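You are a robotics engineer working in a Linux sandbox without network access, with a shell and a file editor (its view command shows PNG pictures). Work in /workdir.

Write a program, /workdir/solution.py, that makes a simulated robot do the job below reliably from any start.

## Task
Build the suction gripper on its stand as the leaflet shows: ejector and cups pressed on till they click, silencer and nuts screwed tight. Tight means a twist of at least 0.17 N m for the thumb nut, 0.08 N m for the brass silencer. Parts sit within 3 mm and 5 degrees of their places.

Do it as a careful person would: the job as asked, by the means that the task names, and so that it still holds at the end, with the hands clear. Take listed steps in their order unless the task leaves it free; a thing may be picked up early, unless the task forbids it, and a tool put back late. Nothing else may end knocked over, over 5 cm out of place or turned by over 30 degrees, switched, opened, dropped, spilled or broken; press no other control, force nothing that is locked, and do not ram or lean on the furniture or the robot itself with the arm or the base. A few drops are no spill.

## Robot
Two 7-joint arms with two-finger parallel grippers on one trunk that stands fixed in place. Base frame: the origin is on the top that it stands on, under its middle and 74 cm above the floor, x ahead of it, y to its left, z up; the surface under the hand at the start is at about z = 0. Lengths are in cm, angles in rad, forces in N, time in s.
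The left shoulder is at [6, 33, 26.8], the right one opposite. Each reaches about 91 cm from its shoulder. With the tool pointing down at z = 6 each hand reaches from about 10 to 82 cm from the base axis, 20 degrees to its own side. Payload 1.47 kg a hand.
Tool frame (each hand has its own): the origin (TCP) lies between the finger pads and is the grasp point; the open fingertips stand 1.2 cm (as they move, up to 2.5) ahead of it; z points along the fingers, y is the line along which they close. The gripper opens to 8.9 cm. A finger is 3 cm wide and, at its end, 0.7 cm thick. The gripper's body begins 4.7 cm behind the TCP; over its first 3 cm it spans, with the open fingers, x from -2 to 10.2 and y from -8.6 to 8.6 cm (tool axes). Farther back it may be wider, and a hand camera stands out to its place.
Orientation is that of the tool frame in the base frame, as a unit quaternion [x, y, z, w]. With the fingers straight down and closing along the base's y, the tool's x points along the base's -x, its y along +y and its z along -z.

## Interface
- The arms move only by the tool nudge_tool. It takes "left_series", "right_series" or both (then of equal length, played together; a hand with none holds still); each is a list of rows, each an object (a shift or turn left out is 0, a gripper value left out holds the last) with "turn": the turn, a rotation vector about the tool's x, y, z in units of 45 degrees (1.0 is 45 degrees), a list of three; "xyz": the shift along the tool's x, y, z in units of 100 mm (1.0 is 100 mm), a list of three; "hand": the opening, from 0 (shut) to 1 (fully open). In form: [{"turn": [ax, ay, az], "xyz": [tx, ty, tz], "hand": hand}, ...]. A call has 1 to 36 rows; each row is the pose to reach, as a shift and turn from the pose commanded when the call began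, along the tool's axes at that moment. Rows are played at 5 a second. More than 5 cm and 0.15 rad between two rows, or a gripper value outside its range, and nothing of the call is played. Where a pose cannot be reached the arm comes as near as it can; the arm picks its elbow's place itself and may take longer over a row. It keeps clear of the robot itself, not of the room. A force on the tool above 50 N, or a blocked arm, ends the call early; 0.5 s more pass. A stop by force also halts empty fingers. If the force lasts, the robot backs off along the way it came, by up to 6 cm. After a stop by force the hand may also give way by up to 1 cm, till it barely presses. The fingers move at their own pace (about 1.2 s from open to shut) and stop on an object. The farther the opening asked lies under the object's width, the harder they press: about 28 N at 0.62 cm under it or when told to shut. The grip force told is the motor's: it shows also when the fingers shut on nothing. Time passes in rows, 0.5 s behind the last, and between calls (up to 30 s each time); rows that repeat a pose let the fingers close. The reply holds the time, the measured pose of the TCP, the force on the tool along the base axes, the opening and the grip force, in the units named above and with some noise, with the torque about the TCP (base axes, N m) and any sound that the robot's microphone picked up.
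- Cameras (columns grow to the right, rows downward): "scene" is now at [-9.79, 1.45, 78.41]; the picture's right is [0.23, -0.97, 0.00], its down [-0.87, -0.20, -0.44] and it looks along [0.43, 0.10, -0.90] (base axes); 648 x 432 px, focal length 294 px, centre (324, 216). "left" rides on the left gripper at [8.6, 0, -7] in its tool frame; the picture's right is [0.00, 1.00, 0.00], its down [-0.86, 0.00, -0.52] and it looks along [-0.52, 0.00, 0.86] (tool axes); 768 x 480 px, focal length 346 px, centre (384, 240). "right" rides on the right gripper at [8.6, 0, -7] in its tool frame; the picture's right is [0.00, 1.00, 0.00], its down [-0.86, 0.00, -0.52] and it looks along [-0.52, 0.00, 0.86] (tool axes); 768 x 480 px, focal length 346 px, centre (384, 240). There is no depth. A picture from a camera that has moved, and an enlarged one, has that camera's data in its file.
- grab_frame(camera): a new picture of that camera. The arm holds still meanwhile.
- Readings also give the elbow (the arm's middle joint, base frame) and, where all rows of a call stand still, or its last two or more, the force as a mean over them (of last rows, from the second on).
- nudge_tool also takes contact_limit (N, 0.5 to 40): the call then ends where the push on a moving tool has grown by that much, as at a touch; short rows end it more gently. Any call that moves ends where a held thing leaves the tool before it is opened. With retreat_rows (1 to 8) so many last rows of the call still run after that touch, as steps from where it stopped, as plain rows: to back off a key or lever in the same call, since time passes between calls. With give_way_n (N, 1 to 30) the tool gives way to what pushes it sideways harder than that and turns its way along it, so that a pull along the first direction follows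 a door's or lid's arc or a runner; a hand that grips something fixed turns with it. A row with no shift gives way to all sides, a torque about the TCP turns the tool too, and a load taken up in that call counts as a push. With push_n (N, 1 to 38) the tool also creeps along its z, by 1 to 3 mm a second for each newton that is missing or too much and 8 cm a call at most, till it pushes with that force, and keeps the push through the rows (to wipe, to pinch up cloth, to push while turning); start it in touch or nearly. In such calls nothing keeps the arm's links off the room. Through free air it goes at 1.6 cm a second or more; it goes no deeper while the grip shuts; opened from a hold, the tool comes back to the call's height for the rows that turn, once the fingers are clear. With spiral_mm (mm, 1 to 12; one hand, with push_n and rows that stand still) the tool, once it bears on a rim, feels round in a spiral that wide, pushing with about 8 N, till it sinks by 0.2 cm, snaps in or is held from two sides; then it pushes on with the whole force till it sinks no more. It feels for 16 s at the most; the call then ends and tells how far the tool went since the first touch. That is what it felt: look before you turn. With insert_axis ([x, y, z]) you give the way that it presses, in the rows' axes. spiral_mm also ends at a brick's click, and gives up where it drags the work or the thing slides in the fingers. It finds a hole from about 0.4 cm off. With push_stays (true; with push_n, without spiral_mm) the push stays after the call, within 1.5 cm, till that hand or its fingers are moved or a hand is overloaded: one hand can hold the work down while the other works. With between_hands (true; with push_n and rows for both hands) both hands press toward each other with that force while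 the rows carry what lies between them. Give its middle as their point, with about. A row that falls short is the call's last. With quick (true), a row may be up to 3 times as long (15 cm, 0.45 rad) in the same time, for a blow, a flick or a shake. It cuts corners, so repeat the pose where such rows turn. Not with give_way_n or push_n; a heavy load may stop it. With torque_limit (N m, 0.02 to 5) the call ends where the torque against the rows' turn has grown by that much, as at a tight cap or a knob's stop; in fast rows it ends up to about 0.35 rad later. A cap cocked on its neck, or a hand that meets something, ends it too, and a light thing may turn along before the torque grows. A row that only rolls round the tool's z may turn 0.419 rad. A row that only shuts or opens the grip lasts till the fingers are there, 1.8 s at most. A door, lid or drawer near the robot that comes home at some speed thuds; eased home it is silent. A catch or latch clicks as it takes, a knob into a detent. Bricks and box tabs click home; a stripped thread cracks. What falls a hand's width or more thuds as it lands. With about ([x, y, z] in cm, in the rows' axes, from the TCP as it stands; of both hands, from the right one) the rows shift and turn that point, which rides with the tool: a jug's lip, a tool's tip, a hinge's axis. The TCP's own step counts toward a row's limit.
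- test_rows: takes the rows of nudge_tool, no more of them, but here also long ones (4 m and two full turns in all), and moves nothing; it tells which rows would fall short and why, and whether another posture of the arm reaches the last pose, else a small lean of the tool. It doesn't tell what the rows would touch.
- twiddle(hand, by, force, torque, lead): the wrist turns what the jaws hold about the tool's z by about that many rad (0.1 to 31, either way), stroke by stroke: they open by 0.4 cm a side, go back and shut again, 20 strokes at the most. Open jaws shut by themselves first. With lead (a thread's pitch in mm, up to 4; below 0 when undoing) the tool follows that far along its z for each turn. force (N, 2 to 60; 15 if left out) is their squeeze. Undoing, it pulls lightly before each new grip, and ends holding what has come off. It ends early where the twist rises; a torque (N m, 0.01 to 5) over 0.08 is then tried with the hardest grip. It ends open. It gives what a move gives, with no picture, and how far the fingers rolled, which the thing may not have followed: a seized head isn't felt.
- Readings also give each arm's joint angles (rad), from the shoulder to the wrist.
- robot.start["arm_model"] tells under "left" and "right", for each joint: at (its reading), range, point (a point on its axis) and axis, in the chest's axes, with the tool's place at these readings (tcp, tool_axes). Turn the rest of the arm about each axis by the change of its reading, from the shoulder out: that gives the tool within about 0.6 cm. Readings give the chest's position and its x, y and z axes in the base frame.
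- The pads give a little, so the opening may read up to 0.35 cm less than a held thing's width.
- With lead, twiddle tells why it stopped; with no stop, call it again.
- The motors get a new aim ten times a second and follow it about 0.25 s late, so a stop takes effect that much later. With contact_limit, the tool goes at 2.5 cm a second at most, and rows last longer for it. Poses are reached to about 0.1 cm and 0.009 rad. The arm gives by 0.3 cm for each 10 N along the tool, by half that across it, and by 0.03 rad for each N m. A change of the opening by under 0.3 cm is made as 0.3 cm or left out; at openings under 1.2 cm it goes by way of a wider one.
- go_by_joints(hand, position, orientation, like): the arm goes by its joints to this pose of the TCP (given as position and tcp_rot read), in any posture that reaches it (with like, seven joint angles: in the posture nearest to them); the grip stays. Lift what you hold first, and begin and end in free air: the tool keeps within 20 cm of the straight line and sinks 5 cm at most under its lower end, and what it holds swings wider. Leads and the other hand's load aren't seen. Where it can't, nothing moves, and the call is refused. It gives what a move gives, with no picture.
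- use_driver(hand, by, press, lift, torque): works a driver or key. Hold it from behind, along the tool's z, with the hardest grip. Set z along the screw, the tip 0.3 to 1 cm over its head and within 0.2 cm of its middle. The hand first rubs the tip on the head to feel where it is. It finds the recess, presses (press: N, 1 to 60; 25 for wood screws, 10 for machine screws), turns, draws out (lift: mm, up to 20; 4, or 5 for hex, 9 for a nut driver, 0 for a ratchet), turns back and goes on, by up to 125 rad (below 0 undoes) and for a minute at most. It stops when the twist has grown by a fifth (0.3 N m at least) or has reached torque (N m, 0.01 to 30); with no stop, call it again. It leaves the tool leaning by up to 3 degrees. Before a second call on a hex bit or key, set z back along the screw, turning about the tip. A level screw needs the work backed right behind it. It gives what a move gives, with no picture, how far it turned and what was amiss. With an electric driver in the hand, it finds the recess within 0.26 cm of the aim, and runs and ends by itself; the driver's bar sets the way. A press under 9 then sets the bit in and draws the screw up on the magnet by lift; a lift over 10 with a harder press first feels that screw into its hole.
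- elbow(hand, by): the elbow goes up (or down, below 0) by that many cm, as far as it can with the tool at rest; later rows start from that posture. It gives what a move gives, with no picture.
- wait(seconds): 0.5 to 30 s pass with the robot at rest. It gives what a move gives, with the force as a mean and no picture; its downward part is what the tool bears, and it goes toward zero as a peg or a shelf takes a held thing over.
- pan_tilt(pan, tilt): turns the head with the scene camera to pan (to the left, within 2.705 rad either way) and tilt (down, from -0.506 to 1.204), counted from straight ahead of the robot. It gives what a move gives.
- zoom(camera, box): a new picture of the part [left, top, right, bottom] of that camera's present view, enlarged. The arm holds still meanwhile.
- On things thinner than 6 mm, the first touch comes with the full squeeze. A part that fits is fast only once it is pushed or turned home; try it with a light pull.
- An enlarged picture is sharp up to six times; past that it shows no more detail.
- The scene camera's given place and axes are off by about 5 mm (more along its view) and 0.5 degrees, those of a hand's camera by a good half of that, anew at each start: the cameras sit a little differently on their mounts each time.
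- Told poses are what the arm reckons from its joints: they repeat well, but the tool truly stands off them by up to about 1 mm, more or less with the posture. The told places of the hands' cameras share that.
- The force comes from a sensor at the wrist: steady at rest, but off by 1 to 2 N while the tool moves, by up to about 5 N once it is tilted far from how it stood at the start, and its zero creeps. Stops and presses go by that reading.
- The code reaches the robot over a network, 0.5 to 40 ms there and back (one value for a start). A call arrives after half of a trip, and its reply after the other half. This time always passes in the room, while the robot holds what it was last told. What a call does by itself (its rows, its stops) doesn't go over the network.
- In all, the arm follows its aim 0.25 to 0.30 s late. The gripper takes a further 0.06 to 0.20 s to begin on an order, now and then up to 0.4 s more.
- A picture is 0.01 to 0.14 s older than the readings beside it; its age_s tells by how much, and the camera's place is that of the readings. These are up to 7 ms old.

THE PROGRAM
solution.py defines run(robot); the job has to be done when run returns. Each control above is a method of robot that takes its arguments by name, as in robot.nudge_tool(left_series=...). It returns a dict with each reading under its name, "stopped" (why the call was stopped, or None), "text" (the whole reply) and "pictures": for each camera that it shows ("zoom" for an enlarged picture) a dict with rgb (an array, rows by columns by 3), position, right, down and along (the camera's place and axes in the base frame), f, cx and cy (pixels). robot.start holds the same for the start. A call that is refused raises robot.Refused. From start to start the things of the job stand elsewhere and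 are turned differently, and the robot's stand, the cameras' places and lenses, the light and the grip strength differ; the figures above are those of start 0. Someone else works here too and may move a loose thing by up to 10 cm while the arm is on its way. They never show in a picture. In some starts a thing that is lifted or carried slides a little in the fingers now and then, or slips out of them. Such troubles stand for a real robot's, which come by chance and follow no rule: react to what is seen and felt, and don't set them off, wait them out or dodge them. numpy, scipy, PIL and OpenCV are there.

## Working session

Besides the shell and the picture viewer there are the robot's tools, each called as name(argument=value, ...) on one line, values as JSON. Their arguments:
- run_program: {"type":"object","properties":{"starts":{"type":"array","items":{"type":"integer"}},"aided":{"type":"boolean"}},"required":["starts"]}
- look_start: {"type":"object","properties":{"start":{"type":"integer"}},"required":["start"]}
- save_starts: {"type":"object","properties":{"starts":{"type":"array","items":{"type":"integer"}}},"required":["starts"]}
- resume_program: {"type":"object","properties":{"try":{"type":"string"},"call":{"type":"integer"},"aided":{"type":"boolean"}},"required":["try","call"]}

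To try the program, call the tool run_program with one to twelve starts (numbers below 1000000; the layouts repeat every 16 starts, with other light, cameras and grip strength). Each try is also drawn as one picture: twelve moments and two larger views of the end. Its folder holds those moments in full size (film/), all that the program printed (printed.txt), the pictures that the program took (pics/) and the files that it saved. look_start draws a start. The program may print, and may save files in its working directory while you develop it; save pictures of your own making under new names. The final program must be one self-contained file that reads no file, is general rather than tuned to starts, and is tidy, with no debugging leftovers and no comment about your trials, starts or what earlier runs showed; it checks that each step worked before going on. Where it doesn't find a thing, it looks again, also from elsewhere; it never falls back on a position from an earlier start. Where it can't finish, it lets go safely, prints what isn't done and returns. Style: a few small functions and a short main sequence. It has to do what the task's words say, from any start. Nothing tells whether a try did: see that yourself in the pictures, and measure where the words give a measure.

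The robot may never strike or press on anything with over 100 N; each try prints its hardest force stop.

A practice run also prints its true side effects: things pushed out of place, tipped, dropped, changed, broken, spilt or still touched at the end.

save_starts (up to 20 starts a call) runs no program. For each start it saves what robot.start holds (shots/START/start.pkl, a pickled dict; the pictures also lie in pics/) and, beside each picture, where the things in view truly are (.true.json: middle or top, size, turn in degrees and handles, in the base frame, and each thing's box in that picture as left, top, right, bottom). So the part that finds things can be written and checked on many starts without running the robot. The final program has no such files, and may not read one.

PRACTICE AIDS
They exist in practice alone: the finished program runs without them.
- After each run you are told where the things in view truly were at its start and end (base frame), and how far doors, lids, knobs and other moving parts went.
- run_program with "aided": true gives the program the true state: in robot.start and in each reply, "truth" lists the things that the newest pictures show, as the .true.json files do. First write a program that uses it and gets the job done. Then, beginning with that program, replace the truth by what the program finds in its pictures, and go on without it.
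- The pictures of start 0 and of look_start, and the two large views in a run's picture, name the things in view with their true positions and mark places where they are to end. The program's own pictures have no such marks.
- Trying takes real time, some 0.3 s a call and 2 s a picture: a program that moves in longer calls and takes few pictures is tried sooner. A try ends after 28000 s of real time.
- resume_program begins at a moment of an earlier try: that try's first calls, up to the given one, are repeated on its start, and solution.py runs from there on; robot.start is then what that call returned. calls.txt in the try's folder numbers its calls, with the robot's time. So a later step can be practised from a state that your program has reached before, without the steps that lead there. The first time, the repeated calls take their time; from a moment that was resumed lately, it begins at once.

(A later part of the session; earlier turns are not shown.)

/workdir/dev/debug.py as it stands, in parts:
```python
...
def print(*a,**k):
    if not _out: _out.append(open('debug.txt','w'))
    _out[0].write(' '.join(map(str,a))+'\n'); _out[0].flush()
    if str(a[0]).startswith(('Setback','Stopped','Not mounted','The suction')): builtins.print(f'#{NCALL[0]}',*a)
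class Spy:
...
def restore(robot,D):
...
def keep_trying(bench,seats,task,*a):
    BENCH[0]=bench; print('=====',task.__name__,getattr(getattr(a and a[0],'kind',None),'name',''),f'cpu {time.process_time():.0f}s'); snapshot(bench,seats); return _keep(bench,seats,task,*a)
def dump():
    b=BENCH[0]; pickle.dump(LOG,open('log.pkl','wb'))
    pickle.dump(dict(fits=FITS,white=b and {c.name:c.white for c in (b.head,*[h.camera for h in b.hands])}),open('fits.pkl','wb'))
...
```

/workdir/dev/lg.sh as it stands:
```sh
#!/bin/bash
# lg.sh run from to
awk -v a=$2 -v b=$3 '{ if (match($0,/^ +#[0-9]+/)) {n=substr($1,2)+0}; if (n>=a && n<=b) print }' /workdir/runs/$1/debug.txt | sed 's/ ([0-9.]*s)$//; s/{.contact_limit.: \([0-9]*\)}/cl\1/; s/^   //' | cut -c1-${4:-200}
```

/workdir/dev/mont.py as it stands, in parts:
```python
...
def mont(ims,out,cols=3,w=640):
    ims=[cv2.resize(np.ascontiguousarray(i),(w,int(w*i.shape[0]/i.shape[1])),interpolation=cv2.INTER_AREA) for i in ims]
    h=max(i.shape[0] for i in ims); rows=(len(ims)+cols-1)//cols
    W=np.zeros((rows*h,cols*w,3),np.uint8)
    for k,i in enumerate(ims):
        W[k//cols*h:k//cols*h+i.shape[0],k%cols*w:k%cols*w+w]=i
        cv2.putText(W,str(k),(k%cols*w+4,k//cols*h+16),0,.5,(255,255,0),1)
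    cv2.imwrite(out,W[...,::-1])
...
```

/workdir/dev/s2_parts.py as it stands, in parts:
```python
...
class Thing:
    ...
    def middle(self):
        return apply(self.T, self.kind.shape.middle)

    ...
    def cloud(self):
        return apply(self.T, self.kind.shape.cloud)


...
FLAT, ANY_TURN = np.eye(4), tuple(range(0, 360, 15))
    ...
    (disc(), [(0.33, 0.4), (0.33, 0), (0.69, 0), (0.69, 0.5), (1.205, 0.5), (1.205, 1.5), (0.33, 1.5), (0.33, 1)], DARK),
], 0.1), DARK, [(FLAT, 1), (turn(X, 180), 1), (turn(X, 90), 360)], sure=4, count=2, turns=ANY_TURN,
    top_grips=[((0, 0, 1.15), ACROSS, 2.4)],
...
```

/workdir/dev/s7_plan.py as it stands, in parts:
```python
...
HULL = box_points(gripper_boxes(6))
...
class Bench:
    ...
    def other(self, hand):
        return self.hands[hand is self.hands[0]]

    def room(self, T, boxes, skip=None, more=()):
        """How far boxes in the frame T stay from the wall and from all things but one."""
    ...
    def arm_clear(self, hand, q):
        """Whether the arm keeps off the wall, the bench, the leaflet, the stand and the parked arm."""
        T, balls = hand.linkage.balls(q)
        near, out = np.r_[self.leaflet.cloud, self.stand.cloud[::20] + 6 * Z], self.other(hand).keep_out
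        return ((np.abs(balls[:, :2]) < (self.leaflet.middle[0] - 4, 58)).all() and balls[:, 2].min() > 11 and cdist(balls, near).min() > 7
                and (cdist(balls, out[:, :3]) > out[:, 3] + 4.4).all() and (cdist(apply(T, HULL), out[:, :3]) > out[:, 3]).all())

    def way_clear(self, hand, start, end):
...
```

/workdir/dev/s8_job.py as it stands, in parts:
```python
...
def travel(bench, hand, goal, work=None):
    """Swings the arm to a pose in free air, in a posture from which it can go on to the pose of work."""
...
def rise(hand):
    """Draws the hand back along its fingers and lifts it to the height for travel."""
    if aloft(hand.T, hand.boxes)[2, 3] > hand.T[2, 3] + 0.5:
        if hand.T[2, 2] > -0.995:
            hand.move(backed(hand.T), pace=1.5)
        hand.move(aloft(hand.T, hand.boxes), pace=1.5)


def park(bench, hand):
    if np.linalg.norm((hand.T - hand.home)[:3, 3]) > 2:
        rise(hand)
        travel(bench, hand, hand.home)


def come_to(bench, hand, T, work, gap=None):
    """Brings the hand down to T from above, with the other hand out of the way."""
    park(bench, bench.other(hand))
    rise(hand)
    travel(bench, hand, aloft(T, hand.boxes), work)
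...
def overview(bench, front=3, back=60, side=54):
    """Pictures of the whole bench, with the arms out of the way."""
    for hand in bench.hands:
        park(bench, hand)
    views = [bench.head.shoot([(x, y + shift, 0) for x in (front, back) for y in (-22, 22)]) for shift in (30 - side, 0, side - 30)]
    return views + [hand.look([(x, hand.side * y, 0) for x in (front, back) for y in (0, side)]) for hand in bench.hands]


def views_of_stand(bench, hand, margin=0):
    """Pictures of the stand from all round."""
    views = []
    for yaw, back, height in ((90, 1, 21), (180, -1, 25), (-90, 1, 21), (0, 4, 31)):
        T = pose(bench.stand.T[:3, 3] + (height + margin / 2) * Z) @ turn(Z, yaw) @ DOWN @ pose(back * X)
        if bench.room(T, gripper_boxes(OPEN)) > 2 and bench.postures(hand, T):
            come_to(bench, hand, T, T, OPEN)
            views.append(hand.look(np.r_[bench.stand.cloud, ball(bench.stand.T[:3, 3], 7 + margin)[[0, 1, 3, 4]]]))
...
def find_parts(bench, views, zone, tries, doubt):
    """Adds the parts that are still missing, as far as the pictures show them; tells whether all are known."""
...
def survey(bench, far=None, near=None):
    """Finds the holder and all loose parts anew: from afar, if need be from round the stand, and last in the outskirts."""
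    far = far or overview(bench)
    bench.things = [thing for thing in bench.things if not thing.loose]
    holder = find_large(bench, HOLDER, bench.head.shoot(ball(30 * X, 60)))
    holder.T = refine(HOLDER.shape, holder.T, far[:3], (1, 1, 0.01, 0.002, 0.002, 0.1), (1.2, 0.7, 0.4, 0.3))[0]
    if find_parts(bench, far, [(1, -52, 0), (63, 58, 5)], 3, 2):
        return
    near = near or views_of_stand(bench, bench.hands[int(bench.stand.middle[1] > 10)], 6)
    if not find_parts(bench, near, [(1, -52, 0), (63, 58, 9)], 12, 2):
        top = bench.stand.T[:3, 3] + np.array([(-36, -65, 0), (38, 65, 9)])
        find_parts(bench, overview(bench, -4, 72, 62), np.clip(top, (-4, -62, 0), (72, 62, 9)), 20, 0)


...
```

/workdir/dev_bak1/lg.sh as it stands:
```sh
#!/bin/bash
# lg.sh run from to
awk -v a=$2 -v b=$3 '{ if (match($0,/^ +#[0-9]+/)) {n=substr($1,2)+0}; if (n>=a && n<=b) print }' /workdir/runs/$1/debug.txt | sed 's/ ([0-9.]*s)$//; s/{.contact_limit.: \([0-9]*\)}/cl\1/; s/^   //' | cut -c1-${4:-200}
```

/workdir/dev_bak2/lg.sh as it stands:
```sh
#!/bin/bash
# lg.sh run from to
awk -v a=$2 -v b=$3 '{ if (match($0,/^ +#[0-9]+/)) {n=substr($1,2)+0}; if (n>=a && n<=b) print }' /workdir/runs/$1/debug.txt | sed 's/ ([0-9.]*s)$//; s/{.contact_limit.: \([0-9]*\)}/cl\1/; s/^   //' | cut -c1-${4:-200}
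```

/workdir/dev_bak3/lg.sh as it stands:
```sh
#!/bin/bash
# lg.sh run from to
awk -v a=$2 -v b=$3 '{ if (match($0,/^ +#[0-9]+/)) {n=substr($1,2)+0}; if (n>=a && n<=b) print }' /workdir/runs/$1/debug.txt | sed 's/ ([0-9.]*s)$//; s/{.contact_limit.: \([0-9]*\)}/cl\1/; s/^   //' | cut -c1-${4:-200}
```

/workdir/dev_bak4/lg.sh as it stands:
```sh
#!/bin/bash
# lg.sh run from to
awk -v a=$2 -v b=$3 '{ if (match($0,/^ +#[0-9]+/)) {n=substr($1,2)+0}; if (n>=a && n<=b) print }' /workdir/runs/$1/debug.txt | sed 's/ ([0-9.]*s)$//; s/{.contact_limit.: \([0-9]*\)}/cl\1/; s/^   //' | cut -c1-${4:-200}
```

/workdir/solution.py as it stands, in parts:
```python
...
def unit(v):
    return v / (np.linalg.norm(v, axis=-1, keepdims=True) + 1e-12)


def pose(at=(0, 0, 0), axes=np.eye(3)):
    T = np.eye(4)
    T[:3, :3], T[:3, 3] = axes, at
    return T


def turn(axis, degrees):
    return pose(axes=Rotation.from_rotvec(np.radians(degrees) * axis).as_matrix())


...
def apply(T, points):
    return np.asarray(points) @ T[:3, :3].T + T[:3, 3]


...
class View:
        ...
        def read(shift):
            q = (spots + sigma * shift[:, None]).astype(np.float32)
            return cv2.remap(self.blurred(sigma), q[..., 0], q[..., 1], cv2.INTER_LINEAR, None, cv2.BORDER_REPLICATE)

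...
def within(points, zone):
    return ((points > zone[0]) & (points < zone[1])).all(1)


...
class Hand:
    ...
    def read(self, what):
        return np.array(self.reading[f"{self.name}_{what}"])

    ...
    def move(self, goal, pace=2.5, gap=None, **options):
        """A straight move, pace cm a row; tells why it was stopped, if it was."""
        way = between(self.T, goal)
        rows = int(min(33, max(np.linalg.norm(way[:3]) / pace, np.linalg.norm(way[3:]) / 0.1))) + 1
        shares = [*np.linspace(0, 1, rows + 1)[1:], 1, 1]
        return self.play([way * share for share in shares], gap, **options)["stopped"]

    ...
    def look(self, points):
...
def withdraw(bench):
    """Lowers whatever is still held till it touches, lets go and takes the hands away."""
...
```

View /workdir/runs/031_start82/film.png

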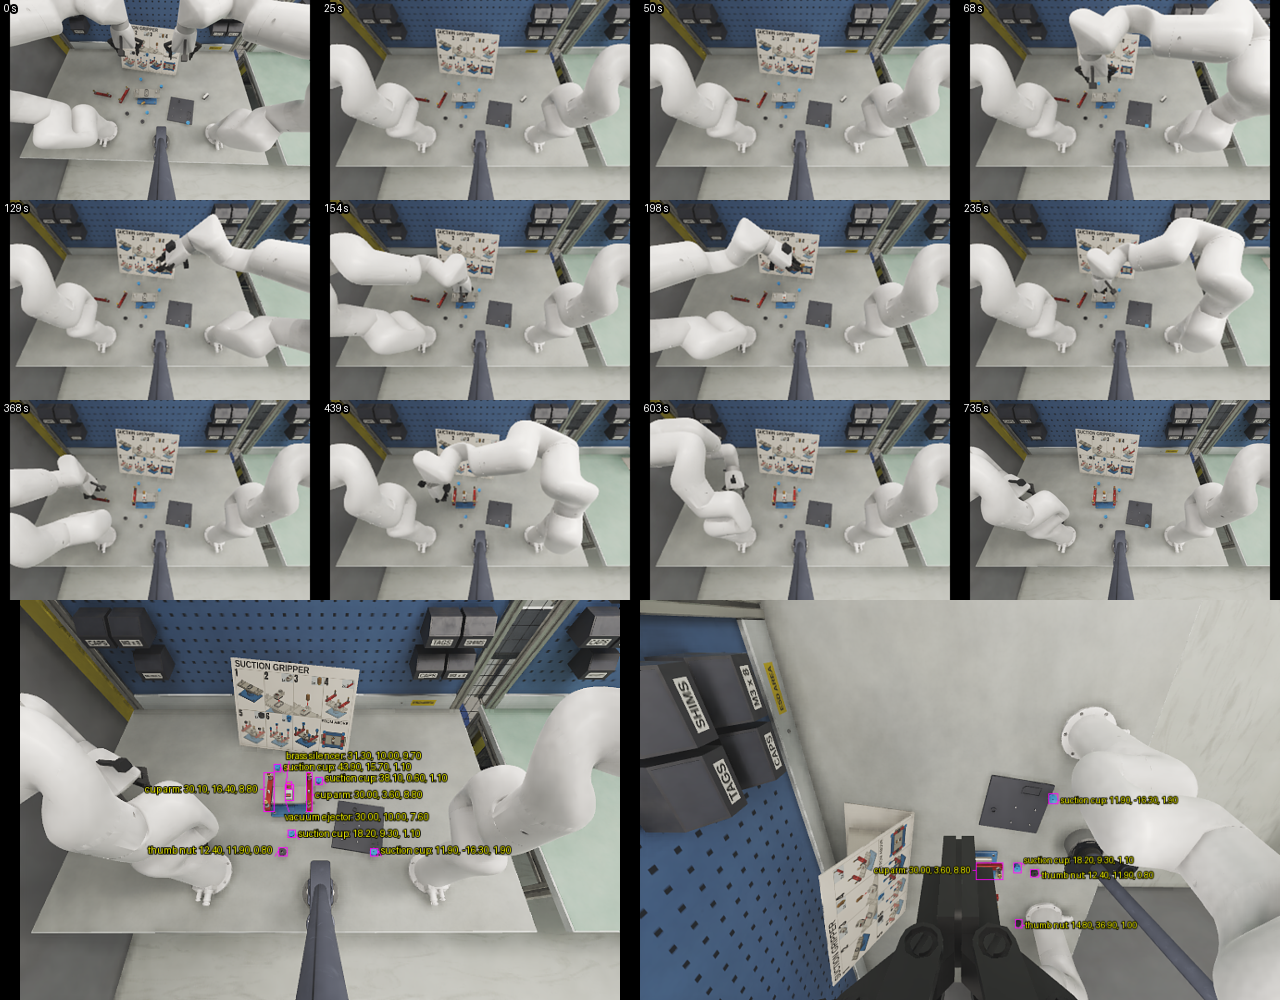

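```bash
cd /workdir/runs/031_start82; ls | head -40; sed -n 196,204p calls.txt | cut -c1-600; cd /workdir/dev; cat xb.py; cat why.py; cat n2.py
```

```text
calls.txt
debug.txt
film
film.png
fits.pkl
log.pkl
pics
printed.txt
solution.py
state_0.pkl
state_116.pkl
state_135.pkl
state_36.pkl
state_64.pkl
state_96.pkl
196 700.5 s nudge_tool
197 702.4 s nudge_tool
198 706.1 s go_by_joints
199 711.3 s nudge_tool
200 711.4 s zoom
201 732.9 s nudge_tool
202 734.7 s nudge_tool

def run(robot):
    robot=Spy(robot)
    try:
        bench,seats=restore(robot,pickle.load(open('/workdir/runs/022_start54/state_240.pkl','rb'))); BENCH[0]=bench
        seats[8].part.loose=True
        keep_trying(bench,seats,mount,seats[8])
        seats[7].part.loose=True
        keep_trying(bench,seats,mount,seats[7])
        global check_hold
        good=check_hold; n=[0]
        def bad(hand,view):
            good(hand,view)
            if hand.T[2,2]<-0.99 and hand.T[2,3]<18 and not n[0]:
                n[0]=1; hand.hold=pose((-0.6,0,0.6))@hand.hold; hand.part.T=hand.T@hand.hold
        check_hold=bad
        keep_trying(bench,seats,mount,seats[9]); withdraw(bench)
    finally: dump()
from lib import *
from collections import Counter
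P={0:'012_start0',10:'012_start10',**{s:f'017_start{s}' for s in (1,2,3,5,6,7)},**{s:f'018_start{s}' for s in (4,8,9,11,13,14,15)}}
def why_arm(bench,hand,q):
    T, balls = hand.linkage.balls(q)
    near, out = np.r_[bench.leaflet.cloud, bench.stand.cloud[::20] + 6 * Z], bench.other(hand).keep_out
    r=[]
    if hand.linkage.strain(q)>=3: r.append('strain%.1f'%hand.linkage.strain(q))
    if balls[:, 0].max() >= bench.leaflet.middle[0] - 4: r.append('wall')
    if balls[:, 2].min() <= 11: r.append('low')
    if cdist(balls, near).min() <= 7: r.append('near')
    d=(cdist(balls, out[:, :3]) - out[:, 3] - 4.4)
    if d.min()<=0: r.append('armout%d/%.1f'%(d.min(0).argmin()//9,d.min()))
    d=cdist(apply(T, HULL), out[:, :3]) - out[:, 3]
    if d.min()<=0: r.append('hullout%d/%.1f'%(d.min(0).argmin()//9,d.min()))
    return r
def why(bench,hand,T):
    qs=hand.linkage.postures(T)
    if not qs: return 'noIK'
    w=[why_arm(bench,hand,q) for q in qs]
    return 'ok' if any(not x for x in w) else ','.join(w[0])
from lib import *
def test(run,state,idx,kinds,zone,tries):
    d='/workdir/runs/'+run; b,seats=offline(f'{d}/state_{state}.pkl'); L=pickle.load(open(d+'/log.pkl','rb'))
    cams={c.name:c for c in (b.head,*[h.camera for h in b.hands])}
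    b.things=[t for t in b.things if not t.loose or t.kind is HOLDER]
    V=[]
    for i in idx:
        c=cams[L[i]['hand']]; v=View(L[i],c.white,c.mount)
        if c.name!='scene':
            h=b.hands[c.name=='right']; v.tool=v.told@inv(h.lens); v.expect(finger_shape(8.88),v.tool)
        V.append(with_screens(v,b.things))
    for k in kinds:
        t=time.time(); r=find(k,V,b.ground,np.array(zone),tries,b.parts)
        print(run,idx,k.name,'; '.join(f"{s:.1f} {t.middle.round(1)} t{degrees_between(t.T[:3,2],Z):.0f}" for s,t in r[:5]),'%.0fs'%(time.time()-t))
    return b,V,r
if __name__=='__main__':
    Z1=[(1, -52, 0), (63, 58, 5)]; Z3=[(-8, -62, 0), (72, 62, 9)]
    b,V,r=test('030_start76',379,range(112,117),[NUT],Z1,4)
    ims=[draw(V[0],[r[0][1]]),np.dstack([V[0].news[...,DARK]*255]*3)]
    test('030_start76',379,range(122,127),[NUT],Z3,21)
    test('030_start79',188,range(60,65),[ARM],Z1,4)
    b,V,r=test('030_start79',188,range(70,75),[ARM],Z3,21)
    ims.append(draw(V[1],[r[0][1]]))
    b.things.append(r[0][1]); t=time.time(); p=plan_to_mount(b,r[0][1],leaflet_steps()[3]) or plan_to_move(b,r[0][1]); print(p and (len(p),p[1].width,p[1].spare,(r[0][1].T@p[1].tool)[:3]),time.time()-t)
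    L=pickle.load(open('/workdir/runs/030_start80/log.pkl','rb')); i=[i for i,p in enumerate(L) if p['call']>400 and p['hand']=='scene'][0]; print([(k,L[k]['hand']) for k in range(i,i+6)])
    test('030_start80',387,range(i,i+5),[CUP],Z3,21)
    b,seats=offline("/workdir/runs/030_start80/state_387.pkl"); part=min(b.loose(CUP),key=lambda p:p.middle[0])
    t=time.time(); p=plan_to_mount(b,part,seats[9]) or plan_to_move(b,part); print(p and (len(p),p[0].name,p[1].width,p[1].spare,(part.T@p[1].tool)[:3]),time.time()-t)
    mont(ims,'/workdir/pics/m.png',3,648)
```

```bash
cd /workdir/dev; ./lg.sh 031_start83 62 110 260 | cut -c1-260; 
```

```text
#63 192s nudge r  p[33.98, -5.98, 36.18] F[0.2, 0.0, 0.2] gap 3.84/0.1  
#64 194s nudge r cl5 p[34.02, -2.59, 32.64] F[0.1, 0.1, 0.3] gap 3.84/0.0  
#65 196s nudge r  p[34.03, -2.61, 32.63] F[0.2, -1.1, 0.3] gap 2.2/28.3  
#66 198s nudge l  p[33.98, 0.52, 32.3] F[-0.1, -0.4, -0.4] gap 6.4/0.0  
#67 200s nudge l  p[34.07, 7.65, 39.35] F[0.4, 0.1, -0.2] gap 6.4/0.1  
#68 204s go_by l  p[35.96, 46.08, 60.05] F[0.5, -0.2, -0.3] gap 6.4/0.0  
#69 207s go_by r  p[35.13, 15.1, 19.16] F[0.0, 0.0, 0.1] gap 2.2/27.4  
#70 209s nudge r  p[35.11, 15.09, 19.21] F[0.1, 0.1, -0.1] gap 2.79/0.1  heard: thud
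#71 210s nudge r  p[35.11, 15.09, 19.2] F[0.0, 0.1, 0.1] gap 0.0/22.4  heard: thud
#72 212s nudge r  p[35.11, 15.09, 19.2] F[0.1, 0.1, 0.1] gap 0.0/22.6  
Setback: the ejector slipped out of the fingers.
#73 216s go_by r  p[35.98, -45.99, 60.03] F[-0.2, 0.0, 0.2] gap 0.0/22.6  
#74 221s go_by l  p[35.04, 15.04, 17.51] F[0.4, 0.0, -0.2] gap 6.4/0.0  
#75 222s nudge l cl8 p[35.11, 15.02, 16.83] F[0.0, 0.1, 0.2] gap 5.21/0.1  
look_on_seat TROUBLE the ejector is not on its seat
Setback: the ejector is not on its seat.
#77 224s nudge l  p[35.07, 15.05, 17.77] F[0.1, 0.1, -0.1] gap 5.21/0.1  
#78 228s go_by l  p[35.98, 45.99, 60.03] F[0.0, -0.2, -0.1] gap 5.21/0.0  
find: holder 8.2 [37.  -7.4  0.7] t0
find: cup arm 5.4 [24.9 33.9  2.6] t0; 4.4 [14.2 22.   2.6] t1; 0.0 [21.8 42.3  2.5] t35
find: suction cup 7.3 [ 42.2 -15.2   1.9] t0; 6.8 [12.7 -8.   1.1] t0; 6.3 [ 36.6 -22.5   1.1] t0; 6.0 [20.2  6.2  1.1] t0; 1.5 [59.3 18.   1.1] t0
find: silencer 5.0 [21.3 -2.7  0.8] t90
find: thumb nut 9.5 [49.2 13.4  0.7] t0; 9.3 [49.  23.9  0.7] t0; 2.5 [34.1 22.   1.3] t90
find: ejector 1.9 [35.3 21.3  2.1] t90; 1.6 [ 44.4 -13.9   2. ] t168
#85 262s go_by r  p[35.06, 14.03, 23.99] F[0.0, 0.2, 0.1] gap 0.0/22.1  
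#86 263s nudge r cl8 p[35.07, 14.04, 24.0] F[0.0, 0.6, 0.4] gap 6.55/0.0  
#88 266s go_by r  p[34.1, 15.0, 27.99] F[0.1, 0.2, 0.1] gap 8.87/0.1  
#89 267s nudge r cl8 p[34.1, 15.08, 28.04] F[0.1, 0.3, 0.2] gap 8.87/0.1  
#91 270s go_by r  p[35.08, 16.05, 23.99] F[-0.1, 0.3, -0.1] gap 8.87/0.0  
#92 271s nudge r cl8 p[35.08, 16.02, 23.97] F[-0.1, 0.1, 0.0] gap 8.87/0.0  
#94 273s go_by r  p[31.09, 15.02, 33.97] F[0.2, -0.1, -0.3] gap 8.87/0.1  
#95 275s nudge r cl8 p[31.03, 15.03, 34.05] F[-0.1, 0.3, 0.2] gap 8.87/0.0  
find: ejector 3.1 [35.7 15.   7.4] t168; 0.9 [42.3  0.5  1.9] t89
#97 309s go_by r  p[35.97, -45.98, 60.0] F[0.2, -0.2, 0.3] gap 8.87/0.1  
find: ejector 4.6 [35.   8.   7.3] t91; 3.7 [38.4 17.1  7.3] t92
#103 342s go_by l  p[34.97, 5.84, 18.1] F[0.1, 0.4, 0.2] gap 5.21/0.1  
#104 344s nudge l cl8 p[34.9, 5.85, 15.73] F[0.4, 0.5, 0.4] gap 8.21/0.0  
find: ejector -0.7 [34.7  5.4  7.5] t89
look_at TROUBLE the ejector is gone
Setback: the ejector is gone.
#106 347s nudge l  p[34.85, 4.15, 22.47] F[0.3, 0.3, 0.2] gap 8.21/0.1  
#107 348s nudge l  p[34.85, 4.15, 22.45] F[0.5, 0.3, 0.2] gap 8.21/0.0  
#108 352s go_by l  p[35.98, 46.04, 59.99] F[0.4, 0.2, 0.4] gap 8.21/0.0  
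find: holder 8.2 [37.  -7.4  0.7] t0
find: cup arm 5.3 [24.9 34.   2.6] t0; 4.5 [13.7 22.4  2.6] t0; 0.0 [21.8 42.3  2.5] t35
find: suction cup 7.4 [ 42.2 -15.2   1.9] t0; 6.9 [12.7 -8.   1.1] t0; 6.3 [ 36.6 -22.5   1.1] t0; 5.8 [20.2  6.2  1.1] t0; 1.6 [59.1 18.1  1.1] t0
find: silencer 5.4 [21.3 -2.7  0.8] t90
find: thumb nut 9.5 [49.2 13.4  0.7] t0; 9.4 [49.  23.9  0.7] t0; 3.2 [62.9 44.9  1.2] t90
find: ejector 1.8 [ 44.4 -13.9   2. ] t168; 1.7 [35.  21.4  2.1] t91
```

```bash
cd /workdir/dev; ./lg.sh 031_start84 172 310 200 | grep -v "^#.* \(nudge\|go_by\)" | cut -c1-220; 
```

```text
Setback: the thumb nut slipped out of the fingers.
look_on_seat TROUBLE the thumb nut is not on its seat
Setback: the thumb nut is not on its seat.
find: holder 9.1 [ 36.7 -10.1   0.7] t0; -0.3 [37.1 17.   0.7] t0
find: suction cup 7.0 [20.7 16.2  1.1] t0; 6.7 [20.1  4.1  1.1] t0; 6.4 [44.3  3.6  1.1] t0; 6.3 [51.1  5.1  1.1] t0
find: thumb nut 9.9 [51.4 25.2  0.7] t0; 3.6 [34.5 22.2  1.2] t90; 3.4 [37.1 22.5  0.8] t0
find: thumb nut 1.0 [45.1  5.4  1.2] t90; 0.2 [51.3 26.9  1.2] t90; 0.0 [41.3 26.7  1.2] t90
find: thumb nut 3.9 [68.  31.1  1.2] t91; 3.9 [65.8 30.6  1.2] t91; 3.7 [64.  30.2  1.2] t91
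find: thumb nut 8.5 [51.4 25.   0.8] t0
look_at: True [51.36 25.    0.  ] yaw 0.1 tilt 0.0 pic 63
check_hold: thumb nut [-0.1  -0.09 -0.03] [0.2 0.2 0. ] share 0.55 score 6.6 pic 64
seat_as_seen: [ 0.04 -0.15 -0.02] [ 0.   0.  -0.1] share 0.64 score 1.7 pic 64
lower: True off [-0.02  0.01  0.65]
#221 771s twidd l {'by': 31, 'torque': 0.25, 'lead': 1.0} p[34.96, 21.3, 11.35] F[-0.2, 0.8, -0.3] gap 3.57/0.0  fingers rolled: 16.232 | strokes: 6
#222 832s twidd l {'by': 31, 'torque': 0.25, 'lead': 1.0} p[34.96, 21.32, 11.0] F[-0.3, 0.3, 0.0] gap 3.57/0.1  fingers rolled: 15.708 | strokes: 6
#223 868s twidd l {'by': 31, 'torque': 0.25, 'lead': 1.0} p[34.94, 21.29, 10.83] F[-0.5, 0.6, -0.1] gap 3.46/0.0 the twist at the wrist rose to the torque asked for fingers rolled: 5.655 | strokes: 4
look_on_seat: [-0.01 -0.01  0.01] [-0.   0.2 -0.1] share 0.67 score 9.0 pic 65
===== mount thumb nut cpu 304s
Setback: no thumb nut is to be seen.
find: holder 9.1 [ 36.7 -10.1   0.7] t0; -0.5 [37.1 16.9  0.7] t0
find: suction cup 7.0 [20.7 16.2  1.1] t0; 6.7 [20.1  4.1  1.1] t0; 6.5 [44.3  3.6  1.1] t0; 6.4 [51.1  5.1  1.1] t0
find: thumb nut 3.5 [34.6 22.4  1.2] t90; 3.4 [36.1 22.3  1.2] t90; 3.1 [60.5 27.7  1.2] t90
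find: thumb nut 3.0 [34.3 24.2  0.8] t0; 0.8 [45.2  5.1  1.2] t90; 0.1 [28.4 27.1  1.2] t90
find: thumb nut 4.1 [36.8 22.4  1.2] t90; 3.8 [65.7 30.6  1.2] t91; 3.8 [68.1 31.1  1.2] t91
find: thumb nut 1.8 [34.3 22.6  1.2] t90; 1.5 [37.4 22.   1.7] t90
look_at TROUBLE the thumb nut is gone
Setback: the thumb nut is gone.
find: holder 9.2 [ 36.7 -10.1   0.7] t0; -0.4 [37.1 16.9  0.7] t0
find: suction cup 7.0 [20.7 16.2  1.1] t0; 6.6 [20.1  4.1  1.1] t0; 6.4 [44.3  3.6  1.1] t0; 6.3 [51.1  5.1  1.1] t0
find: thumb nut 3.6 [36.2 22.4  1.2] t90; 3.2 [60.7 27.6  1.2] t90; 3.1 [37.7 22.4  1.2] t90
find: thumb nut 0.9 [45.1  5.1  1.2] t90; 0.1 [28.5 27.   1.2] t90; 0.0 [41.3 26.6  1.2] t90
find: thumb nut 3.9 [65.9 30.6  1.2] t91; 3.8 [67.8 31.1  1.2] t91; 3.8 [37.3 22.4  1.2] t90
Setback: no thumb nut is to be seen.
find: holder 9.2 [ 36.7 -10.1   0.7] t0; -0.5 [37.1 16.9  0.7] t0
find: suction cup 7.1 [20.7 16.2  1.1] t0; 6.6 [20.1  4.1  1.1] t0; 6.4 [44.3  3.5  1.1] t0; 6.2 [51.1  5.1  1.1] t0
find: thumb nut 3.6 [60.2 27.9  1.2] t90; 3.6 [37.1 22.4  1.2] t90; 3.4 [34.7 22.4  1.2] t90
find: thumb nut 0.7 [45.2  5.   1.2] t90; 0.2 [41.6 27.2  1.2] t90; 0.0 [28.5 26.7  1.2] t90
find: thumb nut 3.9 [65.6 30.6  1.2] t91; 3.8 [67.8 31.1  1.2] t91; 3.5 [36.9 22.4  1.2] t90
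Setback: no thumb nut is to be seen.
find: holder 9.1 [ 36.7 -10.1   0.7] t0; -0.4 [37.1 16.9  0.7] t0
find: suction cup 6.9 [20.7 16.2  1.1] t0; 6.7 [44.3  3.5  1.1] t0; 6.6 [20.1  4.1  1.1] t0; 6.4 [51.1  5.1  1.1] t0
find: thumb nut 3.6 [36.8 22.3  1.2] t90; 3.3 [34.2 22.3  1.2] t90; 2.9 [60.4 27.5  1.2] t90
```

View /workdir/runs/031_start83/film.png

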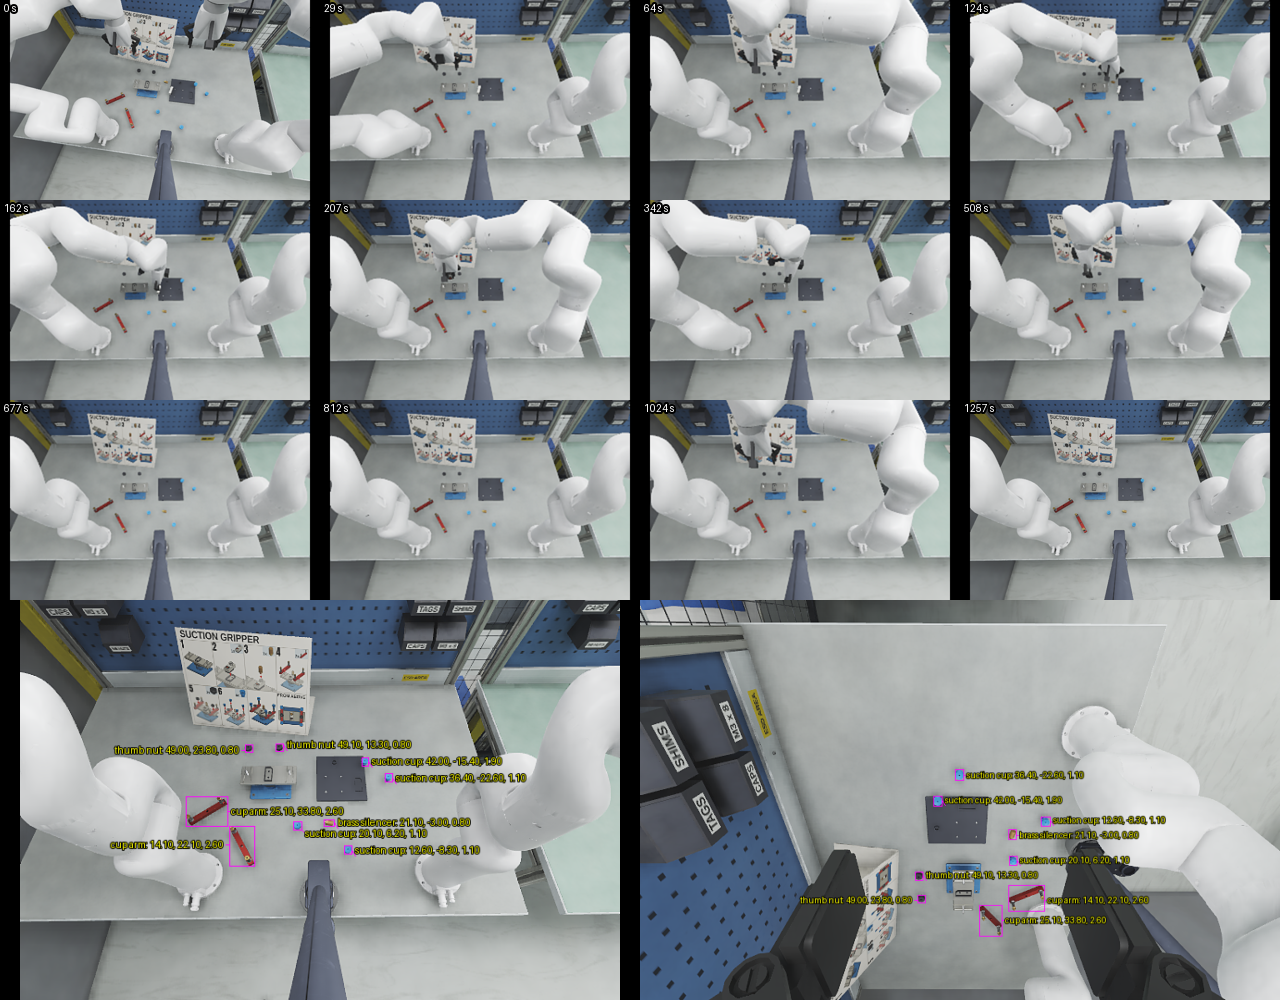

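```bash
cd /workdir/dev; cat > v1.py <<'E'
from lib import *
L=pickle.load(open('/workdir/runs/031_start84/log.pkl','rb'))
i=[i for i,p in enumerate(L) if p['call']>225 and p['hand']=='scene'][0]
print([(k,L[k]['hand'],L[k]['call']) for k in range(i,i+16)])
mont([np.ascontiguousarray(L[k]['rgb']) for k in range(i+10,i+15)],'/workdir/pics/m.png',3,648)
E
OMP_NUM_THREADS=1 python3 v1.py
```

```text
[(66, 'scene', 228), (67, 'scene', 229), (68, 'scene', 230), (69, 'left', 231), (70, 'right', 232), (71, 'scene', 233), (72, 'right', 236), (73, 'right', 239), (74, 'right', 242), (75, 'right', 245), (76, 'scene', 247), (77, 'scene', 248), (78, 'scene', 249), (79, 'left', 250), (80, 'right', 251), (81, 'left', 254)]
```

View /workdir/pics/m.png

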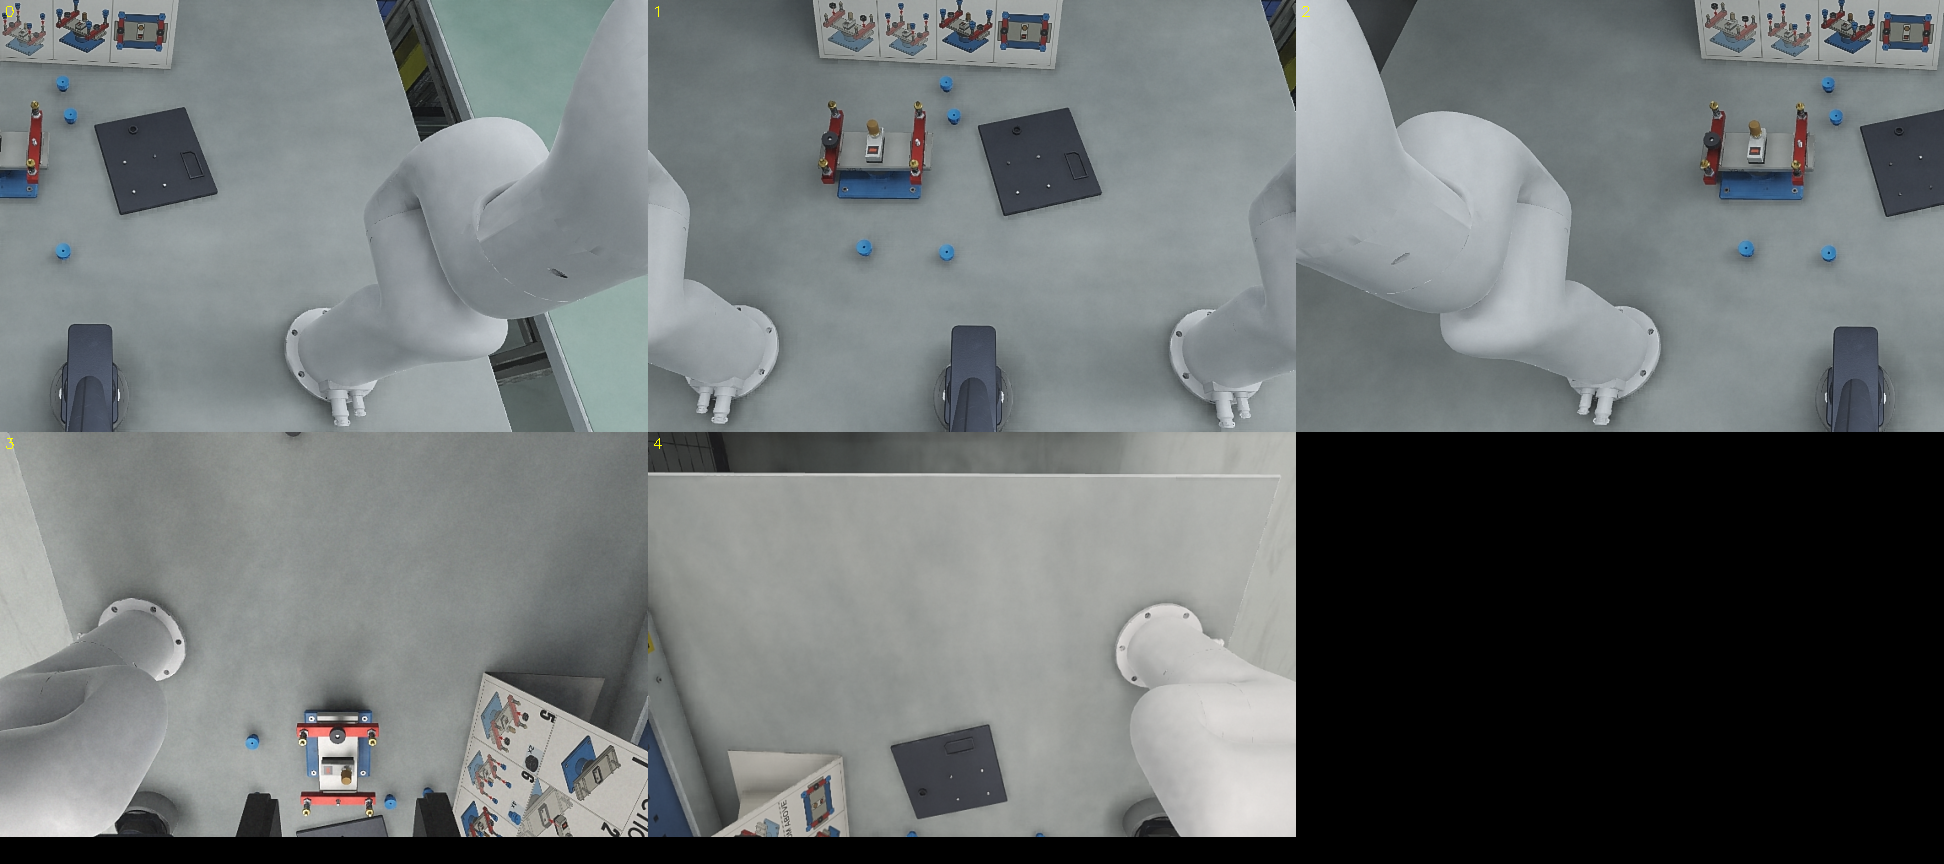

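```bash
cd /workdir/dev; python3 - <<'E'
def rep(f,old,new):
    s=open(f).read(); assert s.count(old)==1,(f,old,s.count(old)); open(f,'w').write(s.replace(old,new))
rep('s2_parts.py',"[(FLAT, 1), (turn(X, 180), 1), (turn(X, 90), 360)], sure=4, count=2, turns=ANY_TURN,",
    "[(FLAT, 1), (turn(X, 180), 1), (turn(X, 90), 360), (turn(X, 44), 360)], sure=4, count=2, turns=ANY_TURN,")
rep('s7_plan.py','''        """Whether the arm keeps off the wall, the bench, the leaflet, the stand and the parked arm."""
        T, balls = hand.linkage.balls(q)
        near, out = np.r_[self.leaflet.cloud, self.stand.cloud[::20] + 6 * Z], self.other(hand).keep_out
        return ((np.abs(balls[:, :2]) < (self.leaflet.middle[0] - 4, 58)).all() and balls[:, 2].min() > 11 and cdist(balls, near).min() > 7
                and (cdist(balls, out[:, :3]) > out[:, 3] + 4.4).all() and (cdist(apply(T, HULL), out[:, :3]) > out[:, 3]).all())
''','''        """Whether the arm stays over the bench and keeps off the leaflet, the stand and the parked arm."""
        T, balls = hand.linkage.balls(q)
        back, centre = self.leaflet.middle[0] - 4, self.stand.middle[1]
        near, out = np.r_[self.leaflet.cloud, self.stand.cloud[::20] + 6 * Z], self.other(hand).keep_out
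        return (within(balls, [(-back, min(centre, 0) - 58, 11), (back, max(centre, 0) + 58, np.inf)]).all()
                and cdist(balls, near).min() > 7 and (cdist(balls, out[:, :3]) > out[:, 3] + 4.4).all()
                and (cdist(apply(T, HULL), out[:, :3]) > out[:, 3]).all())
''')
rep('s8_job.py','''def park(bench, hand):
    if np.linalg.norm((hand.T - hand.home)[:3, 3]) > 2:
        rise(hand)
        travel(bench, hand, hand.home)
''','''def park(bench, hand):
    """Takes the arm out of the way; if it is too hemmed in to swing, it first goes straight towards open space."""
    if np.linalg.norm((hand.T - hand.home)[:3, 3]) > 2:
        rise(hand)
        try:
            travel(bench, hand, hand.home)
        except Trouble:
            hand.move(pose(12 * unit((32, 25 * hand.side, 42) - hand.T[:3, 3])) @ hand.T, contact_limit=8)
            travel(bench, hand, hand.home)
''')
rep('s8_job.py','''    return views + [hand.look([(x, hand.side * y, 0) for x in (front, back) for y in (0, side)]) for hand in bench.hands]
''','''    return views + [hand.look([(x, hand.side * y, 0) for x in (front, back) for y in (0, side)]) for hand in bench.hands]


def view_of_end(hand):
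    """A picture of the bench's end, taken by the parked hand."""
    hand.move(hand.home @ turn(Y, 25))
    view = hand.look([(x, hand.side * y, 0) for x in (0, 70) for y in (40, 80)])
    hand.move(hand.home)
    return view
''')
rep('s8_job.py','''        top = bench.stand.T[:3, 3] + np.array([(-36, -65, 0), (38, 65, 9)])
        find_parts(bench, overview(bench, -4, 72, 62), np.clip(top, (-4, -62, 0), (72, 62, 9)), 20, 0)
''','''        views = overview(bench, -4, 72, 62) + [view_of_end(hand) for hand in bench.hands]
        find_parts(bench, views, bench.stand.T[:3, 3] + [(-36, -65, 0), (38, 65, 9)], 20, 0)
''')
E
cat > xb.py <<'E'

def run(robot):
    robot=Spy(robot)
    try:
        bench,seats=restore(robot,pickle.load(open('/workdir/runs/031_start82/state_135.pkl','rb'))); BENCH[0]=bench; NCALL[0]=202
        h=bench.hands[0]; T,balls=h.linkage.balls(h.q); print('Setback? q',h.q,balls.min(0),balls.max(0),bench.arm_clear(h,h.q),bench.room(T,h.boxes))
        seats[4].part=None
        park(bench,h); survey(bench)
        for s in seats[4:6]: keep_trying(bench,seats,mount,s)
        withdraw(bench)
    finally: dump()
E
cat s[0-9]_*.py debug.py xb.py > ../solution.py
```

```text
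(no output)
```

resume_program(try="031_start82", call=202)

```text
start 82: the program crashed; ended at 3855 s after 851 calls; force stops 0; side effects: none; picture: runs/032_start82/film.png
truly, at the start (base frame, cm): cup arm middle [30.7, 26.0, 2.6], turned 70.0 degrees; cup arm middle [31.0, 41.1, 2.6], turned -11.0 degrees; thumb nut middle [12.4, 11.9, 0.8], turned -72.0 degrees; suction cup middle [18.2, 9.3, 1.1], turned -89.0 degrees; suction cup middle [43.9, 15.7, 1.1], turned 29.0 degrees; thumb nut middle [17.4, 22.2, 0.8], turned 91.0 degrees; suction cup middle [11.9, -16.3, 1.9], turned 85.0 degrees; suction cup middle [38.1, 0.6, 1.1], turned -45.0 degrees; vacuum ejector middle [31.2, -29.8, 1.1], turned -80.0 degrees; brass silencer middle [24.7, 12.4, 1.8], turned 41.0 degrees; leaflet middle [61.2, 9.1, 13.3], turned -99.0 degrees; cup holder middle [20.9, -12.7, 0.7], turned -100.0 degrees
truly, at the end (base frame, cm): cup arm middle [30.1, 16.4, 8.7], turned -90.0 degrees; cup arm middle [30.0, 3.6, 8.8], turned -90.0 degrees; thumb nut middle [30.0, 16.4, 8.3], turned -163.0 degrees; suction cup middle [18.2, 9.3, 1.1], turned -89.0 degrees; suction cup middle [43.9, 15.7, 1.1], turned 29.0 degrees; thumb nut middle [39.1, -14.9, 1.0], turned -167.0 degrees; suction cup middle [11.9, -16.3, 1.9], turned 85.0 degrees; suction cup middle [38.1, 0.6, 1.1], turned -45.0 degrees; vacuum ejector middle [30.0, 10.0, 7.6], turned -90.0 degrees; brass silencer middle [31.3, 10.0, 9.7], turned 51.0 degrees; cup holder middle [20.9, -12.7, 0.7], turned -100.0 degrees; leaflet middle [61.2, 9.1, 13.3], turned -99.0 degrees
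#202 Setback? q [-0.77 -0.14 -0.1   2.38  0.12  1.71 -2.64] [ 3.12 30.17 31.35] [30.65 62.33 57.31] True 3
#227 Setback: the thumb nut did not get tight.
#314 Setback: the thumb nut could not be picked up.
#393 Setback: the thumb nut could not be picked up.
#476 Setback: the thumb nut could not be picked up.
#559 Setback: the thumb nut could not be picked up.
#640 Setback: the thumb nut could not be picked up.
#719 Setback: the thumb nut could not be picked up.
#800 Setback: the thumb nut could not be picked up.
#883 Setback: the thumb nut could not be picked up.
#968 Setback: the thumb nut could not be picked up.
#1051 Setback: the thumb nut could not be picked up.
Traceback (most recent call last):
  File "solution.py", line 1638, in run
    for s in seats[4:6]: keep_trying(bench,seats,mount,s)
                         ~~~~~~~~~~~^^^^^^^^^^^^^^^^^^^^^
  File "solution.py", line 1622, in keep_trying
    BENCH[0]=bench; print('=====',task.__name__,getattr(getattr(a and a[0],'kind',None),'name',''),f'cpu {time.process_time():.0f}s'); snapshot(bench,seats); return _keep(bench,seats,task,*a)
                                                                                                                                                                     ~~~~~^^^^^^^^^^^^^^^^^^^^^
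  File "solution.py", line 1516, in keep_trying
    raise Trouble("too many setbacks")
<run_path>.Trouble: too many setbacks
```

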